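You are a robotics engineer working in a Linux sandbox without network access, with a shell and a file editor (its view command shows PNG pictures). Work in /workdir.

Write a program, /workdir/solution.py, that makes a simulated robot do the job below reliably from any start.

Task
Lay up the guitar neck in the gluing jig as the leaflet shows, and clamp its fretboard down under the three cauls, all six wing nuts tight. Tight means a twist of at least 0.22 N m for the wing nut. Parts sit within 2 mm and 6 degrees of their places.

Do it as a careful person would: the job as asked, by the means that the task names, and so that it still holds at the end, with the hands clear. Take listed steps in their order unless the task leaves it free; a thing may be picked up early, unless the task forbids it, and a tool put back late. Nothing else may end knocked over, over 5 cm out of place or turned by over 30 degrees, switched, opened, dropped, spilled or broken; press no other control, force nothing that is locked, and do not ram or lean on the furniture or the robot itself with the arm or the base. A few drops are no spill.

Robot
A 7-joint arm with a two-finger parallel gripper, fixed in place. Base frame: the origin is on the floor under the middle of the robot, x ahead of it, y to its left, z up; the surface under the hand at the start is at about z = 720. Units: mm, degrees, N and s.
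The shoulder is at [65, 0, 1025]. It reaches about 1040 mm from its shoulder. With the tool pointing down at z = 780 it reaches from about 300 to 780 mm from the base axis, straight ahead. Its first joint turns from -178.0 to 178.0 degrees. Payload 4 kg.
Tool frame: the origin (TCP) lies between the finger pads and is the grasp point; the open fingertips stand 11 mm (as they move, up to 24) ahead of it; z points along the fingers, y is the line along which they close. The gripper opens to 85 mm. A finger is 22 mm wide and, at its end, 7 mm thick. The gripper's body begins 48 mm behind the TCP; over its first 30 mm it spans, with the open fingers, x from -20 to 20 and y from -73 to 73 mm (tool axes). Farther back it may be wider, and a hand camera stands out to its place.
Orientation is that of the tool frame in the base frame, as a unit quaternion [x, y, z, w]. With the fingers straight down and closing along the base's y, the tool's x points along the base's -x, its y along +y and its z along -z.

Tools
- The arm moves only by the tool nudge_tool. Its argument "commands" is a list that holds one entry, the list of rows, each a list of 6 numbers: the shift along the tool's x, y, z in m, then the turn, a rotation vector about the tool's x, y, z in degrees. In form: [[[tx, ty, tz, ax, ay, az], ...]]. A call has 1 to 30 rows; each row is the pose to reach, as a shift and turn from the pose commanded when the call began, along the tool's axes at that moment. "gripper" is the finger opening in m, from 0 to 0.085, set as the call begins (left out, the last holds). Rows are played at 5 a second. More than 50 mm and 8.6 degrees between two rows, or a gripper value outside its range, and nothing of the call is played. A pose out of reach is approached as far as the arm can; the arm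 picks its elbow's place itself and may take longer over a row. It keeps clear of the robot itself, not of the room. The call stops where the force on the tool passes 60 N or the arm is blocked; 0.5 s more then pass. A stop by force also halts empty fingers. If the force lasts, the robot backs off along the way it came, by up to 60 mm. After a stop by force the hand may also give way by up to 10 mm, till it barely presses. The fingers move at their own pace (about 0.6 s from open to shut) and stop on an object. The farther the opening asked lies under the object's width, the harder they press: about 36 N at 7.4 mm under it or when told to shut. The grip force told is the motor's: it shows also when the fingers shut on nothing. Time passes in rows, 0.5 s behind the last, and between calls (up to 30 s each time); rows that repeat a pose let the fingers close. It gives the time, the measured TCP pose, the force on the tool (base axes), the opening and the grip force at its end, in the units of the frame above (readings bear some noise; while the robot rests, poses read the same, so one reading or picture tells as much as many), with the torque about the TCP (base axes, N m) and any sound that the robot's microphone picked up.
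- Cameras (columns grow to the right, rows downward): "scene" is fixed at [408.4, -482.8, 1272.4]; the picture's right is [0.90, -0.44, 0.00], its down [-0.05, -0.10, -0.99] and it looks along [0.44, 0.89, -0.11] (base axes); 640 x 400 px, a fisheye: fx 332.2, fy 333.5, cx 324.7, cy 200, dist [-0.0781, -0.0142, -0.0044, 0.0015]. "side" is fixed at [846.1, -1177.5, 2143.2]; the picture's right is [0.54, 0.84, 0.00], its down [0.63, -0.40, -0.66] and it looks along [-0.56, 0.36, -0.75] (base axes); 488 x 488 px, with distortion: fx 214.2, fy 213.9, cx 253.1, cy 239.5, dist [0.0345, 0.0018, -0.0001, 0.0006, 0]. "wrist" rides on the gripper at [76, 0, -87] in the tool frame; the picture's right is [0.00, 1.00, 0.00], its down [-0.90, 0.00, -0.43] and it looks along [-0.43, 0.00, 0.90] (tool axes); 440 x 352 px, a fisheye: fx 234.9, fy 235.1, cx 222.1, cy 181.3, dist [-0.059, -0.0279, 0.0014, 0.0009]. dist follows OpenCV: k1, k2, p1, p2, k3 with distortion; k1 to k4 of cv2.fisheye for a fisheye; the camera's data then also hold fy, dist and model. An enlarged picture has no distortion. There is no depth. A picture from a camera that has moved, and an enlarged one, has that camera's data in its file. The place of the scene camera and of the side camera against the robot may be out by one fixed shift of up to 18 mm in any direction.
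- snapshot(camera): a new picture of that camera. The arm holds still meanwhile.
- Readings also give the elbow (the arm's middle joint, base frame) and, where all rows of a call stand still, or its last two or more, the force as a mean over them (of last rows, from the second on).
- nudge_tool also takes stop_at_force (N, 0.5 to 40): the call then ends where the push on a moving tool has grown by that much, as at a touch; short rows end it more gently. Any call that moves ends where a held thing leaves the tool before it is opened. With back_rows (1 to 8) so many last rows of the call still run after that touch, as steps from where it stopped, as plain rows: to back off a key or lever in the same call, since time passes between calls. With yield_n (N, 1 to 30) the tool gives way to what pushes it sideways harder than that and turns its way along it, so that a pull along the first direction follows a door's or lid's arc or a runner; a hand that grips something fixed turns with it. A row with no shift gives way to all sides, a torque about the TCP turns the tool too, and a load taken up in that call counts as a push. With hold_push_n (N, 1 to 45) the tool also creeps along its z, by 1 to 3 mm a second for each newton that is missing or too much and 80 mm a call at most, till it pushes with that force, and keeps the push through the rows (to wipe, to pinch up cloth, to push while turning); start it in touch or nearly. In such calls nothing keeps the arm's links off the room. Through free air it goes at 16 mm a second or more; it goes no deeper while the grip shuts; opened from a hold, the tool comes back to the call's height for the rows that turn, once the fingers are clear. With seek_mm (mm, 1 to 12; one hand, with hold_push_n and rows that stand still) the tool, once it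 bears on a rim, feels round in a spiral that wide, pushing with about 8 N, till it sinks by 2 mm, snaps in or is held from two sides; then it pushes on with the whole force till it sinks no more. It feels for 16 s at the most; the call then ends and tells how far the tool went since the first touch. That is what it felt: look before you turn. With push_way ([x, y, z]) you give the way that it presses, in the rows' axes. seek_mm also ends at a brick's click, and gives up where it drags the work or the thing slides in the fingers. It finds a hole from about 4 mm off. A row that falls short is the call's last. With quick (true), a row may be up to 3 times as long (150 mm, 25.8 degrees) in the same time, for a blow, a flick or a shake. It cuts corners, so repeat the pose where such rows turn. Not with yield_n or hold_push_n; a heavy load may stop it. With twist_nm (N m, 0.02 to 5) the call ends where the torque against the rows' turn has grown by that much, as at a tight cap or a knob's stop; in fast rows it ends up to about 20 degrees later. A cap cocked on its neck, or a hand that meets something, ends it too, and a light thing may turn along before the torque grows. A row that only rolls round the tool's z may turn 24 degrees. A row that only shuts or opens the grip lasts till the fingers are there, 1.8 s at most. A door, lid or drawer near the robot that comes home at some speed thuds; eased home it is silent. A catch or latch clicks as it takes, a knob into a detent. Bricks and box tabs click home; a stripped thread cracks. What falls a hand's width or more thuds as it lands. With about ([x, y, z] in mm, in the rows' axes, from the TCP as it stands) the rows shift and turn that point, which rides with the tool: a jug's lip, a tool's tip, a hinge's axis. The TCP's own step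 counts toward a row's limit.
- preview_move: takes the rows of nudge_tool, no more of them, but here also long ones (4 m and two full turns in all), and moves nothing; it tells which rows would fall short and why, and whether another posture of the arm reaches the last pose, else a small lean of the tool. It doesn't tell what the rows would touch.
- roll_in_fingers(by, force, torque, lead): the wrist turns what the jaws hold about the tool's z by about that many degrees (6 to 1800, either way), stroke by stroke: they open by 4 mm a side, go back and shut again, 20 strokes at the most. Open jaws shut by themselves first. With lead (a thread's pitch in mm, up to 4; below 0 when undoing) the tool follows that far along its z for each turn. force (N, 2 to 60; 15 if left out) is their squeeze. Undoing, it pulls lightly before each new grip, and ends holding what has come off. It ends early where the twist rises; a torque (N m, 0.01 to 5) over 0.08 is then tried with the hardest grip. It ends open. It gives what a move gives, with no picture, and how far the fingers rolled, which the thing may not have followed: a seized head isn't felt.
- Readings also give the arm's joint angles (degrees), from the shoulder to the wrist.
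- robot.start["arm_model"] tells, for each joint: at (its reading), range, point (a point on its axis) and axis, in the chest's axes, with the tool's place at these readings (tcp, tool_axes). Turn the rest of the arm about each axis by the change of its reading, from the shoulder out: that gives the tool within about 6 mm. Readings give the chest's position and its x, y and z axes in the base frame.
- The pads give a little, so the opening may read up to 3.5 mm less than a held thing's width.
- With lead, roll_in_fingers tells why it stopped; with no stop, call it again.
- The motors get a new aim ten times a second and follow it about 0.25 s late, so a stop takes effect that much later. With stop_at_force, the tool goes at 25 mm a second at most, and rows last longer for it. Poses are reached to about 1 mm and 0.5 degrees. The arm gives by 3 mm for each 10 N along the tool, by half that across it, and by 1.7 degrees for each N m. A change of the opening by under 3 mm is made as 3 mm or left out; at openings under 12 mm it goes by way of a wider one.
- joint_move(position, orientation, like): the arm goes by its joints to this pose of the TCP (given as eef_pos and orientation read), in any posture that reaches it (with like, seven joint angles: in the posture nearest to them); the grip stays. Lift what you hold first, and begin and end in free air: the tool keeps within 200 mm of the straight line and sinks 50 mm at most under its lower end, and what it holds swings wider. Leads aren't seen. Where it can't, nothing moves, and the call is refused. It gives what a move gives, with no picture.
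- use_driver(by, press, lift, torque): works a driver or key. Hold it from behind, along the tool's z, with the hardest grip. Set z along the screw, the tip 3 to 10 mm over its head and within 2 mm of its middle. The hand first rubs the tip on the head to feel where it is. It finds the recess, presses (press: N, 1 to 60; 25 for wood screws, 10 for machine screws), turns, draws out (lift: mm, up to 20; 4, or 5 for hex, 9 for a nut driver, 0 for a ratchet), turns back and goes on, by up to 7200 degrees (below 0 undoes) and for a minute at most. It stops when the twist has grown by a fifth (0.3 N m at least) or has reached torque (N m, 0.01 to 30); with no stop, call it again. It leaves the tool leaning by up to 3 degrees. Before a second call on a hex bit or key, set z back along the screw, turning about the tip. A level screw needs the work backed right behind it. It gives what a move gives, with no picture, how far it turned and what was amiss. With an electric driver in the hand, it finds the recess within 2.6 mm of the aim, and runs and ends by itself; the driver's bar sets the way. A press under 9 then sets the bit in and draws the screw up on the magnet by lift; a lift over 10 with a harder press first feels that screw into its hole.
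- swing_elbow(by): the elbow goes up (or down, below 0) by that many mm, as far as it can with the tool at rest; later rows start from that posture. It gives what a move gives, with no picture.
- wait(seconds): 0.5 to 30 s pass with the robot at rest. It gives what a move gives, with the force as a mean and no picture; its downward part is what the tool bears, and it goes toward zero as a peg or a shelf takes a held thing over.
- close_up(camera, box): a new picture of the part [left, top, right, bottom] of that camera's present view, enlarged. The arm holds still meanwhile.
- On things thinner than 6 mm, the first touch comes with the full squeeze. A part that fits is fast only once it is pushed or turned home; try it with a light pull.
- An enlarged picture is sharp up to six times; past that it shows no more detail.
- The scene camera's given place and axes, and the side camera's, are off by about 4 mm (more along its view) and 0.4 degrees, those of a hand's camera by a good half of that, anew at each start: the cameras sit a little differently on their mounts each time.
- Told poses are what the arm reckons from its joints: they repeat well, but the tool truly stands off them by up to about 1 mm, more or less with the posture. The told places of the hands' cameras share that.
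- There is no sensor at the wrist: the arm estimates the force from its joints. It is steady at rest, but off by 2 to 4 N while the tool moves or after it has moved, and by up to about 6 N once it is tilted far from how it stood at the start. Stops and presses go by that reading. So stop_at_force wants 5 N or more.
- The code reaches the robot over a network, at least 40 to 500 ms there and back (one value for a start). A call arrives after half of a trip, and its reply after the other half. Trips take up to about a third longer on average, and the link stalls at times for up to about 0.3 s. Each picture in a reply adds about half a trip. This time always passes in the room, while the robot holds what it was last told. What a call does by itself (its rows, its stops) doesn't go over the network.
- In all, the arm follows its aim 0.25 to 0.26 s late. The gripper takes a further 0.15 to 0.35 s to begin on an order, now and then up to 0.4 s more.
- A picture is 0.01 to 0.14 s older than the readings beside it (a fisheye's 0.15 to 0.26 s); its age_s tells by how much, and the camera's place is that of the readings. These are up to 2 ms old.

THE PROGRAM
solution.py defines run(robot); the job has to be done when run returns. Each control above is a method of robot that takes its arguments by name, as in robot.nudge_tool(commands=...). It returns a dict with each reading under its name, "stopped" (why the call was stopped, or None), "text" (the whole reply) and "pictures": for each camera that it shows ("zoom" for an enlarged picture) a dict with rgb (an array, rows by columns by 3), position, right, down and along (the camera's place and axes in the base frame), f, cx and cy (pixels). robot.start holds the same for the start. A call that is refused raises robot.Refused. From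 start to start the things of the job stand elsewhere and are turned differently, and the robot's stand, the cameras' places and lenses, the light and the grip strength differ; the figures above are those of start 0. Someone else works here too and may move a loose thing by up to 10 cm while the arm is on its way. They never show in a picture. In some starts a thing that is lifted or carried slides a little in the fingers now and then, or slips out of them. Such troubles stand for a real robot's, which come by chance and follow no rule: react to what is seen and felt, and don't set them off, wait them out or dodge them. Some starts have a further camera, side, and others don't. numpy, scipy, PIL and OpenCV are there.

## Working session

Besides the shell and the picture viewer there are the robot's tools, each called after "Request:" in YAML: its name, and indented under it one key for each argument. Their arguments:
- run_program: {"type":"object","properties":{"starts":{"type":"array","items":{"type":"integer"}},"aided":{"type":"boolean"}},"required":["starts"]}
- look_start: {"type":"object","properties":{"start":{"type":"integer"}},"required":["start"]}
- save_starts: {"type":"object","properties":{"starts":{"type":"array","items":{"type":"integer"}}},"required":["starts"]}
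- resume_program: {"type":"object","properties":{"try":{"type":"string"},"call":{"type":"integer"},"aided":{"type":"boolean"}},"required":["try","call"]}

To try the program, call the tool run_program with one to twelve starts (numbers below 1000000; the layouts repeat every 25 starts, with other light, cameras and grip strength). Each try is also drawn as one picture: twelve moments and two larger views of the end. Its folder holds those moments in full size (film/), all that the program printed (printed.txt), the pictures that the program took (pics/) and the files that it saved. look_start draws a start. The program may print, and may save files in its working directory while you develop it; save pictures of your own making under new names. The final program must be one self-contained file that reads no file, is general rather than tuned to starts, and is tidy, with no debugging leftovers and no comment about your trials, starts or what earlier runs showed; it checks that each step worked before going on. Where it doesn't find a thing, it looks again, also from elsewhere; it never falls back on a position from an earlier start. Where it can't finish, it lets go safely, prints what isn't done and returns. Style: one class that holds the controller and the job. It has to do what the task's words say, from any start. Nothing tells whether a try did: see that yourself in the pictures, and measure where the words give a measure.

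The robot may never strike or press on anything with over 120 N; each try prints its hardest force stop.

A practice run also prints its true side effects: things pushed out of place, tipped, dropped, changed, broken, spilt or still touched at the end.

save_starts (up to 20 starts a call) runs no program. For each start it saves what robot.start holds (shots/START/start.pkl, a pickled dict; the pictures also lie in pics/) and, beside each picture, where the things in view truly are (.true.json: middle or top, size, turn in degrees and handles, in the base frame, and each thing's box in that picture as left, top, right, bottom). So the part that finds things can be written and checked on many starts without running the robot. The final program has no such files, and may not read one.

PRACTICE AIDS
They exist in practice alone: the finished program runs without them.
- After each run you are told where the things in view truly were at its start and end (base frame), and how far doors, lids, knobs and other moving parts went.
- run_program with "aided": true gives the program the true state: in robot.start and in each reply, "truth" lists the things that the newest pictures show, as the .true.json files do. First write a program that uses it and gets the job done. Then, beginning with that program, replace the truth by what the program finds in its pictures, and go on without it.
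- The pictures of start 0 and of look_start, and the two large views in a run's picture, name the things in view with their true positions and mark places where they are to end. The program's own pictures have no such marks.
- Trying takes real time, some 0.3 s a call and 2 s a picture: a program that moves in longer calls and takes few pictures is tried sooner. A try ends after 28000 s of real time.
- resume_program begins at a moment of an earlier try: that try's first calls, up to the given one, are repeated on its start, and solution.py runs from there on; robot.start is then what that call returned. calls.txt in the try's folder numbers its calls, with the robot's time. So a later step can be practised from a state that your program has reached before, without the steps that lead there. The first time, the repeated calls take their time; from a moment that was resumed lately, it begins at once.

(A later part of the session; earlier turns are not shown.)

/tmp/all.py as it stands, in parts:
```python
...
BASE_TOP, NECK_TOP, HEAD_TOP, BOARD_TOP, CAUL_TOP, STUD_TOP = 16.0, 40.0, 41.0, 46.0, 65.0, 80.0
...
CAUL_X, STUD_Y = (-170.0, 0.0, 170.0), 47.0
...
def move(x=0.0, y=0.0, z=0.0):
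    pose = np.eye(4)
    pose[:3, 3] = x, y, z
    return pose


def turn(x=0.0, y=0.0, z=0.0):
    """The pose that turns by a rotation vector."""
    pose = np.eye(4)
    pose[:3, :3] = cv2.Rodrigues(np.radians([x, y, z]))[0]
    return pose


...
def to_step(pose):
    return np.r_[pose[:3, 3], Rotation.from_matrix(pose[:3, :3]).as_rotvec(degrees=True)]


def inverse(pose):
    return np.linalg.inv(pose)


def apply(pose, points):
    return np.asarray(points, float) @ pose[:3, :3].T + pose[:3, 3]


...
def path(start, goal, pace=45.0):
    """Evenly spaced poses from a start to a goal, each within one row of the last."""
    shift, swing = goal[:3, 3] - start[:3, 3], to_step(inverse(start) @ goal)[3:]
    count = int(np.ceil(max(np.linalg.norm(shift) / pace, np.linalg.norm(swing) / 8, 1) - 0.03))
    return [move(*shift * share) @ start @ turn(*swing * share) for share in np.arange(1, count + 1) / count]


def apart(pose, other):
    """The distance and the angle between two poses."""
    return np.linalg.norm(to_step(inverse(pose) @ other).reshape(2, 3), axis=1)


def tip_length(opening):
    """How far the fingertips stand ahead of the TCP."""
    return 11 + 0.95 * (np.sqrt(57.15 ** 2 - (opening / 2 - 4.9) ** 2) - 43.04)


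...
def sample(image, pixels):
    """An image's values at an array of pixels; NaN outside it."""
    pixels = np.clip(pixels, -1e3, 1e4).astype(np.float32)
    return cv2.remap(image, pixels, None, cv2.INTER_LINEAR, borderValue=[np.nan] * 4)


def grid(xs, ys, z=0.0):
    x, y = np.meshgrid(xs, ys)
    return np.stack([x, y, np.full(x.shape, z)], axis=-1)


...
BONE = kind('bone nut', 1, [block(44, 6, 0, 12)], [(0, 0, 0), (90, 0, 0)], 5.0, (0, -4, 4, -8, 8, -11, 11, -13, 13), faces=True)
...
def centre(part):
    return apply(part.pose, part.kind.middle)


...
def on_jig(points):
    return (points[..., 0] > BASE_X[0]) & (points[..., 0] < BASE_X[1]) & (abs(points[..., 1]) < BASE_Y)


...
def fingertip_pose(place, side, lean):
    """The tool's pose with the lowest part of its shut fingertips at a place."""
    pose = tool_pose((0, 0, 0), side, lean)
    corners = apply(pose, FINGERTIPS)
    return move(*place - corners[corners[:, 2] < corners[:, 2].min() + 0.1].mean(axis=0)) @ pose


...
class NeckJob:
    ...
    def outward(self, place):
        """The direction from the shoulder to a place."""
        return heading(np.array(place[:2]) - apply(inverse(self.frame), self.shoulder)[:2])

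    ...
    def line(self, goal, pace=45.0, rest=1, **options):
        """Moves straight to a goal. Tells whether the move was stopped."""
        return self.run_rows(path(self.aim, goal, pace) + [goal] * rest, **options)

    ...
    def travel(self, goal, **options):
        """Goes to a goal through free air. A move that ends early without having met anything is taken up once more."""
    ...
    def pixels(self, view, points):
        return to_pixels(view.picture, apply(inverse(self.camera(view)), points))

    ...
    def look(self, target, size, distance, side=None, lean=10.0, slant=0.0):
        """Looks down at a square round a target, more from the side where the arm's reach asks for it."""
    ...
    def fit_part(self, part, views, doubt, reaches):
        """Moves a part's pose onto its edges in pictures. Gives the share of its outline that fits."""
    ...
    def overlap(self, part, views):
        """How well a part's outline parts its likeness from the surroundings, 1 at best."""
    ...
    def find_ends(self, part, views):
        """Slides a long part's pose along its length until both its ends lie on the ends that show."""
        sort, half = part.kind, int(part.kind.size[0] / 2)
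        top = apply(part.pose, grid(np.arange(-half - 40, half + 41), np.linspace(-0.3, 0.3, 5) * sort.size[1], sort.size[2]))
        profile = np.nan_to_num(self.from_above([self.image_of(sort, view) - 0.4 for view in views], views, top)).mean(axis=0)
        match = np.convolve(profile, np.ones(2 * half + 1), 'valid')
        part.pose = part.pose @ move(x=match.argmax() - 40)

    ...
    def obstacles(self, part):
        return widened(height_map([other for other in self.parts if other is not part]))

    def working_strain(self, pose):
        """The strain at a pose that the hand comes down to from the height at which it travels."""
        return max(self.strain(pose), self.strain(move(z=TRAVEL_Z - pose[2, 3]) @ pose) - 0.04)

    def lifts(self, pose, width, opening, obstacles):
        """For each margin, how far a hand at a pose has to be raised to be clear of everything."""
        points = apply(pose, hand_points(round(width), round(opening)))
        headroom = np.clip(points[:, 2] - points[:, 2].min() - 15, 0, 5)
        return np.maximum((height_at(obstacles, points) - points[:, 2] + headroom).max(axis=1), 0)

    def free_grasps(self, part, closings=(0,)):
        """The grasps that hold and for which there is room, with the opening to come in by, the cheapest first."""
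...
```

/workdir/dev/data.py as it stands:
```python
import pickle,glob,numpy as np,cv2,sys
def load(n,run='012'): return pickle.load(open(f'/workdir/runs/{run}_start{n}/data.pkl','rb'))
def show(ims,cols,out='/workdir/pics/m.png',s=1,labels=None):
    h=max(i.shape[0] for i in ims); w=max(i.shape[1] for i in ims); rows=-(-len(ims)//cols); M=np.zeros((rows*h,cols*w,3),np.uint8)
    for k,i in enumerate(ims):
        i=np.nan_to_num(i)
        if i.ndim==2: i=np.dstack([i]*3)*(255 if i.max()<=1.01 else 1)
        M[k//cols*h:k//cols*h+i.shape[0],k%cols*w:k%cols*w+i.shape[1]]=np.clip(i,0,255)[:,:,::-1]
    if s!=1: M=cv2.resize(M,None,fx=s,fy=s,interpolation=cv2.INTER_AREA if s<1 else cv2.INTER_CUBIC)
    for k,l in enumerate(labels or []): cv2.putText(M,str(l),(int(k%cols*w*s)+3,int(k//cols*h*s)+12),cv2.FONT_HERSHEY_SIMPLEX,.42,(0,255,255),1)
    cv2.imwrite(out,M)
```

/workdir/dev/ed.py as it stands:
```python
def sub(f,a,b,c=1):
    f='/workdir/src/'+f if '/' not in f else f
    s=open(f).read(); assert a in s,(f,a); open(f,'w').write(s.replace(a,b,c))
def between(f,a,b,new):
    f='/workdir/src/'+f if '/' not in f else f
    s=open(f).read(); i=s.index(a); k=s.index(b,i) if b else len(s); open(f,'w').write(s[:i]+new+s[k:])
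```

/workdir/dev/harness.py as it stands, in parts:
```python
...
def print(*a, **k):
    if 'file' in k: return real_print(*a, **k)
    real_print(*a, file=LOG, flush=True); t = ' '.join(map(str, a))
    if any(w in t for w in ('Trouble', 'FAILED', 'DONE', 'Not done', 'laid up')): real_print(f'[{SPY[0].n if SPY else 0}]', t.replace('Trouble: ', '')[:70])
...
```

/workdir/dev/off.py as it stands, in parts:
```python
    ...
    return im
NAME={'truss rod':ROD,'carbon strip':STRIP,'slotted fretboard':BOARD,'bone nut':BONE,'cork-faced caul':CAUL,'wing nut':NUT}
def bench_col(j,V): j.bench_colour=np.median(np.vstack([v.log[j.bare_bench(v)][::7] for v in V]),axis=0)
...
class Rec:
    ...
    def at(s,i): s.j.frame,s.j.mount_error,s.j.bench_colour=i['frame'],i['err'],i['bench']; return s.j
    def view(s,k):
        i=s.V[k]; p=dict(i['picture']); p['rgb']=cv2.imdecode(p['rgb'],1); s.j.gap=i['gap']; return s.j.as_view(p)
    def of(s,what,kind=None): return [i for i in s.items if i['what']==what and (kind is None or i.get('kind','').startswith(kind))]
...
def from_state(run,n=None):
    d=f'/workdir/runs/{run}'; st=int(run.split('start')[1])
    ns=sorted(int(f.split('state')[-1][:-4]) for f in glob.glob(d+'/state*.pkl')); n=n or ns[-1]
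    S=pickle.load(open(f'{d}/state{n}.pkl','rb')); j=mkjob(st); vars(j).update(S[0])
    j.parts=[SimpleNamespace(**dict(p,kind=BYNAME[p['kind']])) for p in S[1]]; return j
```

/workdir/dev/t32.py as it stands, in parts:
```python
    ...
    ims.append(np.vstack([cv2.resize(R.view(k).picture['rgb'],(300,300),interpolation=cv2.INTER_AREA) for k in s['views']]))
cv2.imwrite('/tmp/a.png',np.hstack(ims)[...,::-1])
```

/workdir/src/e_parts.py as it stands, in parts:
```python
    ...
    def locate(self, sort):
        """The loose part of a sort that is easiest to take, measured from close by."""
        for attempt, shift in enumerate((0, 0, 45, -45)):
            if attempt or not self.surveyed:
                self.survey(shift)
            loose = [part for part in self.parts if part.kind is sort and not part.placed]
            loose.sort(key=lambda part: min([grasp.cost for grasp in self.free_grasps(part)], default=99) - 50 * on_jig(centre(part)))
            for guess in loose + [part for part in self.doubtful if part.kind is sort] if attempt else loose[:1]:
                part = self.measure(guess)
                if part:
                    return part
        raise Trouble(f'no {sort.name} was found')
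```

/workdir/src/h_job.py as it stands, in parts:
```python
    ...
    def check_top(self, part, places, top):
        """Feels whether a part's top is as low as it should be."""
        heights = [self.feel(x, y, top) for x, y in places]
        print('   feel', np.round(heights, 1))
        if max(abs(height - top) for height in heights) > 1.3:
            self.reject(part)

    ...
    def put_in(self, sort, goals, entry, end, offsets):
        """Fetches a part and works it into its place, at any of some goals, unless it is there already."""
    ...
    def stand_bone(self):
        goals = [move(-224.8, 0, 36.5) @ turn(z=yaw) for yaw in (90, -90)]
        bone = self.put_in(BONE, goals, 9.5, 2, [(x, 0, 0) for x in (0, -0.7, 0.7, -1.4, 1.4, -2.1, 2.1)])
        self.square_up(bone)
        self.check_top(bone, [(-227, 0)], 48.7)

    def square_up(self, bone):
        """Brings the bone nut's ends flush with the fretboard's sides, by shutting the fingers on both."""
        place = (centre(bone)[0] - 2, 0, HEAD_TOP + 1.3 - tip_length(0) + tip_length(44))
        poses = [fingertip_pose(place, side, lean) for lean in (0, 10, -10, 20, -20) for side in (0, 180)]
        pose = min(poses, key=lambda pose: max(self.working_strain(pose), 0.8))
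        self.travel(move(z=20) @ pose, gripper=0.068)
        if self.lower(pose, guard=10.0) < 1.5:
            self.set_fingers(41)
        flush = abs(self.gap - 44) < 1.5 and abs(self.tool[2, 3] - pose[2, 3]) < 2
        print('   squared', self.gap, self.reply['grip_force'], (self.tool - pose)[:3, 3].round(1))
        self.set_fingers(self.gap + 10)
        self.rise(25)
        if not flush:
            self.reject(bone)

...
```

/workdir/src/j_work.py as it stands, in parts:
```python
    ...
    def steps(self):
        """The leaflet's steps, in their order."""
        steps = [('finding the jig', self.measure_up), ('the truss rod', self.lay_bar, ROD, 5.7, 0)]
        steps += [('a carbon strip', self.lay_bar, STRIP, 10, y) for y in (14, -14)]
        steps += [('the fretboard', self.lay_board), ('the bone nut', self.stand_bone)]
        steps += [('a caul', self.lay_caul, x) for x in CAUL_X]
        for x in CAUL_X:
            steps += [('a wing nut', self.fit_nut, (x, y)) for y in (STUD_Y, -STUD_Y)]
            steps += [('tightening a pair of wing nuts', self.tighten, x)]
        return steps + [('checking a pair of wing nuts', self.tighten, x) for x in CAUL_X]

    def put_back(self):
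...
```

View /tmp/b.png

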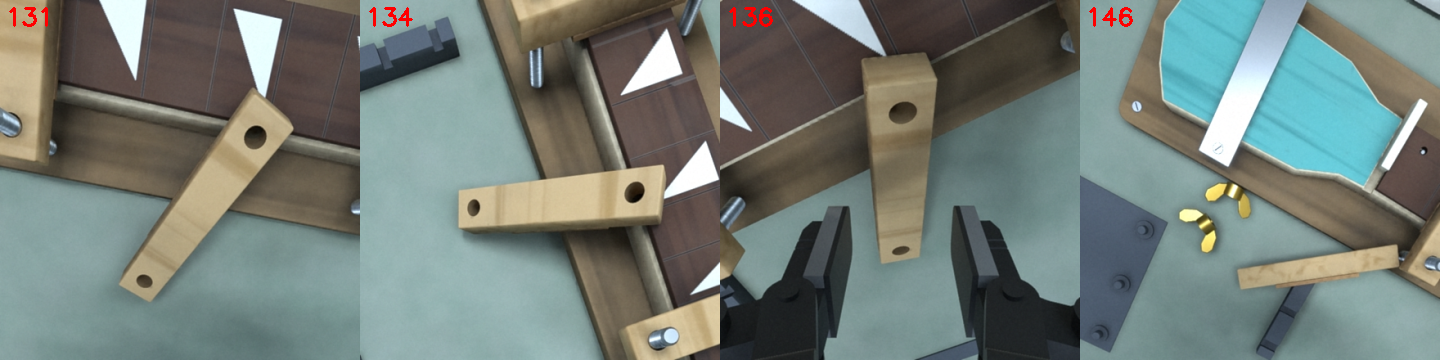

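```bash
cd /workdir; python3 - <<'E'
import sys; sys.path.insert(0,'dev')
from ed import *
sub('e_parts.py',"""            loose.sort(key=lambda part: min([grasp.cost for grasp in self.free_grasps(part)], default=99) - 50 * on_jig(centre(part)))
""","""            loose.sort(key=lambda part: min([grasp.cost for grasp in self.free_grasps(part)], default=99)
                       - 50 * on_jig(apply(part.pose, sort.corners)).any())
""")
sub('e_parts.py','''"""The loose part of a sort that is easiest to take, measured from close by."""''','''"""The loose part of a sort that lies on the jig, or else is easiest to take, measured from close by."""''')
sub('h_job.py',"""        pose = min(poses, key=lambda pose: max(self.working_strain(pose), 0.8))
        self.travel(move(z=20) @ pose, gripper=0.068)
""","""        obstacles = self.obstacles(bone)
        pose = min(poses, key=lambda pose: max(self.working_strain(pose), 0.8) + self.lifts(move(z=8) @ pose, 44, 68, obstacles)[1])
        self.travel(move(z=20) @ pose, gripper=0.068)
""")
sub('j_work.py',"""        return steps + [('checking a pair of wing nuts', self.tighten, x) for x in CAUL_X]
""","""        steps += [('checking a pair of wing nuts', self.tighten, x) for x in CAUL_X]
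        return steps + [('checking the bone nut', self.stand_bone)]
""")
E
cat > dev/t35.py <<'E'
from off import *
for run in ['027_start%d'%n for n in (25,27,29,30,31,32,33,34,35)]:
    j=from_state(run); bone=[p for p in j.parts if p.kind is BONE][0]
    place = (centre(bone)[0] - 2, 0, HEAD_TOP + 1.3 - tip_length(0) + tip_length(44))
    poses = [fingertip_pose(place, side, lean) for lean in (0, 10, -10, 20, -20) for side in (0, 180)]
    o=j.obstacles(bone)
    print(run,np.array([j.working_strain(p) for p in poses]),np.array([j.lifts(move(z=8)@p,44,68,o)[1] for p in poses]).round(0))
    poses = [fingertip_pose((-227,0,48.7), side, lean) for lean in (0, 10, 20, 30) for side in ((90, -90) if not lean else (j.outward((-227, 0)), 90))]
    print('    feel',np.array([j.working_strain(p) for p in poses]),np.array([j.lifts(p,0,0,o)[1] for p in poses]).round(0))
E
cd dev; python3 t35.py
```

```text
027_start25 [0.39 0.39 0.53 0.26 0.26 0.53 0.71 0.13 0.13 0.71] [0. 0. 0. 0. 0. 0. 0. 0. 0. 0.]
    feel [0.39 1.02 0.11 0.07 0.82 0.68 1.53 1.12] [0. 0. 0. 0. 0. 0. 0. 0.]
027_start27 [0.54 0.54 0.7  0.39 0.39 0.7  0.91 0.22 0.22 0.91] [0. 0. 0. 0. 0. 0. 0. 0. 0. 0.]
    feel [0.54 0.95 0.16 0.2  0.72 0.53 1.44 0.96] [0. 0. 0. 0. 0. 0. 0. 0.]
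027_start29 [0.24 0.   0.41 0.04 0.04 0.09 0.53 0.14 0.14 0.3 ] [0. 0. 0. 0. 0. 0. 0. 0. 0. 0.]
    feel [0.   0.96 0.41 0.34 1.09 0.88 1.74 1.14] [0. 0. 0. 0. 0. 0. 0. 0.]
027_start30 [0.47 0.47 0.49 0.45 0.45 0.49 0.54 0.46 0.46 0.54] [0. 0. 0. 0. 0. 0. 0. 0. 0. 0.]
    feel [0.47 1.33 0.08 0.08 0.77 0.77 1.49 1.48] [0. 0. 0. 0. 0. 0. 0. 0.]
027_start31 [0.39 0.39 0.53 0.26 0.26 0.53 0.71 0.12 0.12 0.71] [0. 0. 0. 0. 0. 0. 0. 0. 0. 0.]
    feel [0.39 1.02 0.12 0.07 0.82 0.68 1.54 1.12] [0. 0. 0. 0. 0. 0. 0. 0.]
027_start32 [0.09 0.09 0.09 0.11 0.11 0.09 0.18 0.23 0.16 0.1 ] [0. 0. 0. 0. 0. 0. 0. 0. 0. 0.]
    feel [0.09 1.34 0.31 0.31 0.99 0.99 1.71 1.66] [0. 0. 0. 0. 0. 0. 0. 0.]
027_start33 [0.42 0.42 0.59 0.26 0.26 0.59 0.81 0.08 0.08 0.81] [0. 0. 0. 0. 0. 0. 0. 0. 0. 0.]
    feel [0.42 0.93 0.1  0.08 0.8  0.59 1.51 0.98] [0. 0. 0. 0. 0. 0. 0. 0.]
027_start34 [0.61 0.61 0.81 0.43 0.43 0.81 1.05 0.22 0.22 1.05] [0. 0. 0. 0. 0. 0. 0. 0. 0. 0.]
    feel [0.62 0.86 0.23 0.29 0.68 0.41 1.4  0.8 ] [0. 0. 0. 0. 0. 0. 0. 0.]
027_start35 [0.9  0.9  1.06 0.76 0.76 1.06 1.25 0.6  0.6  1.25] [0. 0. 0. 0. 0. 0. 0. 0. 0. 0.]
    feel [0.91 0.98 0.52 0.56 0.48 0.32 1.22 0.85] [0. 0. 0. 0. 0. 0. 0. 0.]
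```

```bash
cd /workdir; python3 - <<'E'
import sys; sys.path.insert(0,'dev')
from ed import *
sub('h_job.py',"""        obstacles = self.obstacles(bone)
        pose = min(poses, key=lambda pose: max(self.working_strain(pose), 0.8) + self.lifts(move(z=8) @ pose, 44, 68, obstacles)[1])
""","""        pose = min(poses, key=lambda pose: max(self.working_strain(pose), 0.8))
""")
E
cat > dev/t35.py <<'E'
from off import *
ims=[]
for run in ['035_start25']+['027_start%d'%n for n in (25,27,29,30,31,32,33,34,35)]+['026_start%d'%n for n in (1,3,4,5,6,8,9)]:
    R=Rec(run); i=R.of('view')[-2]; j=R.at(i); v=R.view(i['id'])
    goal=move(-224.8,0,36.5)@turn(z=90); seen=SimpleNamespace(kind=BONE,pose=goal)
    j.find_ends(seen,[v]); e=seen.pose[1,3]
    sh=j.fit_part(seen,[v],[1,1,.01,.01,.01,1],[2,1,.6])
    t=[apply(inverse(j.frame),t['centre']) for t in i['truth'] if t['name']=='bone nut']
    print(run,e,round(sh,2),round(j.overlap(seen,[v]),2),to_step(inverse(goal)@seen.pose)[[0,1,5]],t and t[0][:2]-[-224.8,0])
E
cd dev; python3 t35.py
```

```text
035_start25 13.0 0.95 0.87 [13.14 -0.64 -0.08] [ 0.22 12.96]
027_start25 -1.0 0.91 0.8 [-1.62 -0.45 -0.23] [-0.48 -1.89]
027_start27 0.0 0.92 0.84 [ 0.53 -0.   -0.33] [-0.63 -0.39]
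027_start29 -1.0 0.91 0.78 [-1.39 -0.59 -0.14] [ 0.02 -0.65]
027_start30 0.0 0.93 0.81 [ 0.64 -0.08  0.06] [0.43 0.65]
027_start31 0.0 0.92 0.8 [-0.24  0.26 -0.29] [-0.44  0.25]
027_start32 -1.0 0.91 0.83 [-0.81  0.27 -0.07] [-1.34 -1.3 ]
027_start33 -1.0 0.9 0.76 [-1.78  0.13 -0.28] [ 1.01 -0.23]
027_start34 0.0 0.92 0.81 [0.34 0.82 0.  ] [-0.3  -0.29]
027_start35 -1.0 0.9 0.63 [-1.95 -0.12 -0.07] [ 1.   -0.95]
026_start1 -1.0 0.91 0.85 [-1.36 -0.13 -0.13] [-0.15 -1.88]
026_start3 0.0 0.45 0.08 [ 0.09 -0.78  0.08] [514.93 -60.77]
026_start4 0.0 0.93 0.8 [-0.01  0.72 -0.26] [-1.04  0.15]
026_start5 0.0 0.91 0.8 [ 0.38  0.07 -0.06] [-1.21  0.43]
026_start6 1.0 0.92 0.78 [1.38 0.17 0.33] [-0.35 -0.34]
026_start8 0.0 0.41 0.09 [ 0.4  -1.54  0.67] [200.76 -69.16]
026_start9 0.0 0.54 0.03 [-0.1  -0.98 -0.03] [ 476.58 -241.72]
```

```bash
cd /workdir/dev; cat > t36.py <<'E'
from off import *
ims=[]
for run in ['027_start%d'%n for n in (25,29,32,33,35,30)]+['026_start%d'%n for n in (1,6)]:
    R=Rec(run); i=R.of('view')[-2]; j=R.at(i); v=R.view(i['id'])
    g=grid(np.arange(-245,-200,0.125),np.arange(32,-32,-0.125),47)
    im=np.nan_to_num(sample(v.picture['rgb'].astype(np.float32),j.pixels(v,g))).astype(np.uint8).copy()
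    for y in (22,-22): cv2.line(im,(0,(32-y)*8),(360,(32-y)*8),(255,0,0),1)
    cv2.putText(im,run,(5,20),0,0.6,(255,255,0),2); ims.append(im)
    T={t['name']:t for t in i['truth']}
    print(run,T['bone nut']['centre'],T['bone nut']['yaw'],[(apply(inverse(j.frame),t['centre'])[:2]) for t in i['truth'] if t['name'] in('bone nut','slotted fretboard') or 'caul' in t['name']])
    print('   ',[l.strip() for l in open(R.dir+'/log.txt') if 'squared' in l])
cv2.imwrite('/tmp/a.png',np.vstack([np.hstack(ims[:4]),np.hstack(ims[4:])])[...,::-1])
E
python3 t36.py
```

```text
027_start25 [325.0, 579.0, 763.0] -45.0 [array([7.36, 0.29]), array([-225.28,   -1.89]), array([170.69,  -0.38]), array([0.28, 0.29]), array([-170.14,    0.95])]
    ['squared 43.9 18.9 [-0.6 -0.3 -0.4]']
027_start29 [590.0, 229.0, 763.0] -90.0 [array([7.22, 0.66]), array([-224.78,   -0.65]), array([0.23, 0.65]), array([169.22,   1.87]), array([-170.77,    0.43])]
    ['squared 44.1 20.7 [-0.4  0.1  0.4]']
027_start32 [502.0, 403.0, 763.0] 135.0 [array([7.2 , 0.41]), array([-226.14,   -1.3 ]), array([-0.59,  1.11]), array([-170.29,   -0.52]), array([169.83,   0.62])]
    ['squared 44.1 18.2 [-0.3  0.  -0.1]']
027_start33 [640.0, 280.0, 763.0] 90.0 [array([9.21, 0.51]), array([-223.79,   -0.23]), array([0.19, 0.52]), array([171.19,   0.33]), array([-169.81,    1.71])]
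    ['squared 44.0 19.9 [ 0.6 -0.  -0.1]']
027_start35 [325.0, 650.0, 763.0] 135.0 [array([9.54, 0.04]), array([-223.8 ,   -0.95]), array([170.06,  -0.96]), array([1.06, 0.05]), array([-168.64,    0.36])]
    ['squared 43.9 18.7 [-0.3 -0.1  0.9]']
027_start30 [504.0, 475.0, 763.0] -45.0 [array([ 8.27, -0.  ]), array([-224.37,    0.65]), array([-0.22, -0.  ]), array([170.2 ,  -0.68]), array([-169.92,   -0.04])]
    ['squared 44.0 18.5 [0.  0.1 0. ]']
026_start1 [361.0, 614.0, 763.0] 135.0 [array([ 6.98, -0.11]), array([-224.95,   -1.88]), array([169.62,   0.13]), array([-0.79,  0.58]), array([-170.5 ,    0.32])]
    ['squared 44.1 17.4 [-0.3  0.   0.1]']
026_start6 [326.0, 581.0, 763.0] -45.0 [array([ 8.2 , -0.39]), array([-225.15,   -0.34]), array([169.41,  -0.42]), array([-170.71,   -1.06]), array([-0.3 , -0.39])]
    ['squared 44.0 18.7 [ 0.2 -0.2 -0.3]']
```

View /tmp/a.png

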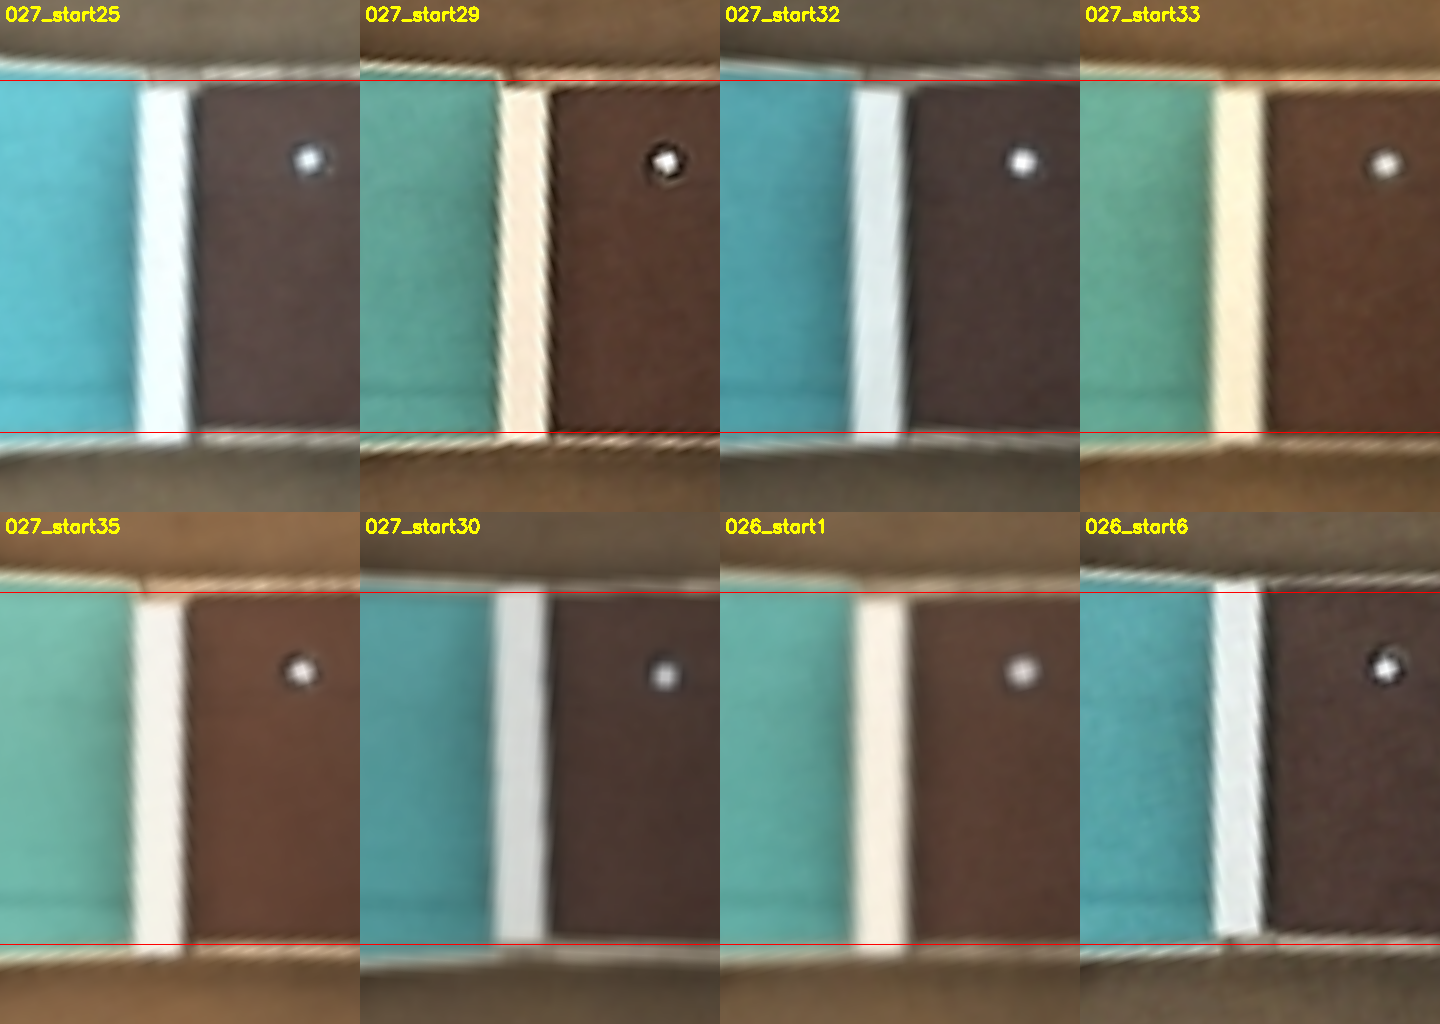

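```bash
cd /workdir; python3 - <<'E'
import sys; sys.path.insert(0,'dev')
from ed import *
sub('h_job.py',"""        goals = [move(-224.8, 0, 36.5) @ turn(z=yaw) for yaw in (90, -90)]
        bone = self.put_in(BONE, goals, 9.5, 2, [(x, 0, 0) for x in (0, -0.7, 0.7, -1.4, 1.4, -2.1, 2.1)])
        self.square_up(bone)
        self.check_top(bone, [(-227, 0)], 48.7)
""","""        goals = [move(-224.8, 0, 36.5) @ turn(z=yaw) for yaw in (90, -90)]
        bone = self.put_in(BONE, goals, 9.5, 2, [(x, 0, 0) for x in (0, -0.7, 0.7, -1.4, 1.4, -2.1, 2.1)])
        self.check_top(bone, [(-227, 0)], 48.7)
        self.square_up(bone)

    def check_bone(self):
        \"\"\"The bone nut stands loose, and a part that falls may knock it aside: looks, and sets it right if so.\"\"\"
        for bone in [part for part in self.placed if part.kind is BONE]:
            views, seen = [self.look(centre(bone), 110, 210)], SimpleNamespace(kind=BONE, pose=bone.pose)
            self.find_ends(seen, views)
            share = self.fit_part(seen, views, [1, 1, 0.01, 0.01, 0.01, 1], [2, 1, 0.6])
            print('   bone', round(share, 2), (centre(seen) - centre(bone)).round(2))
            if share > 0.7 and (apart(seen.pose, bone.pose) < (1.7, 4)).all():
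                return
        self.stand_bone()
""")
sub('j_work.py',"('checking the bone nut', self.stand_bone)","('checking the bone nut', self.check_bone)")
E
dev/build.sh exp_a
```

```text
1752 solution.py
```

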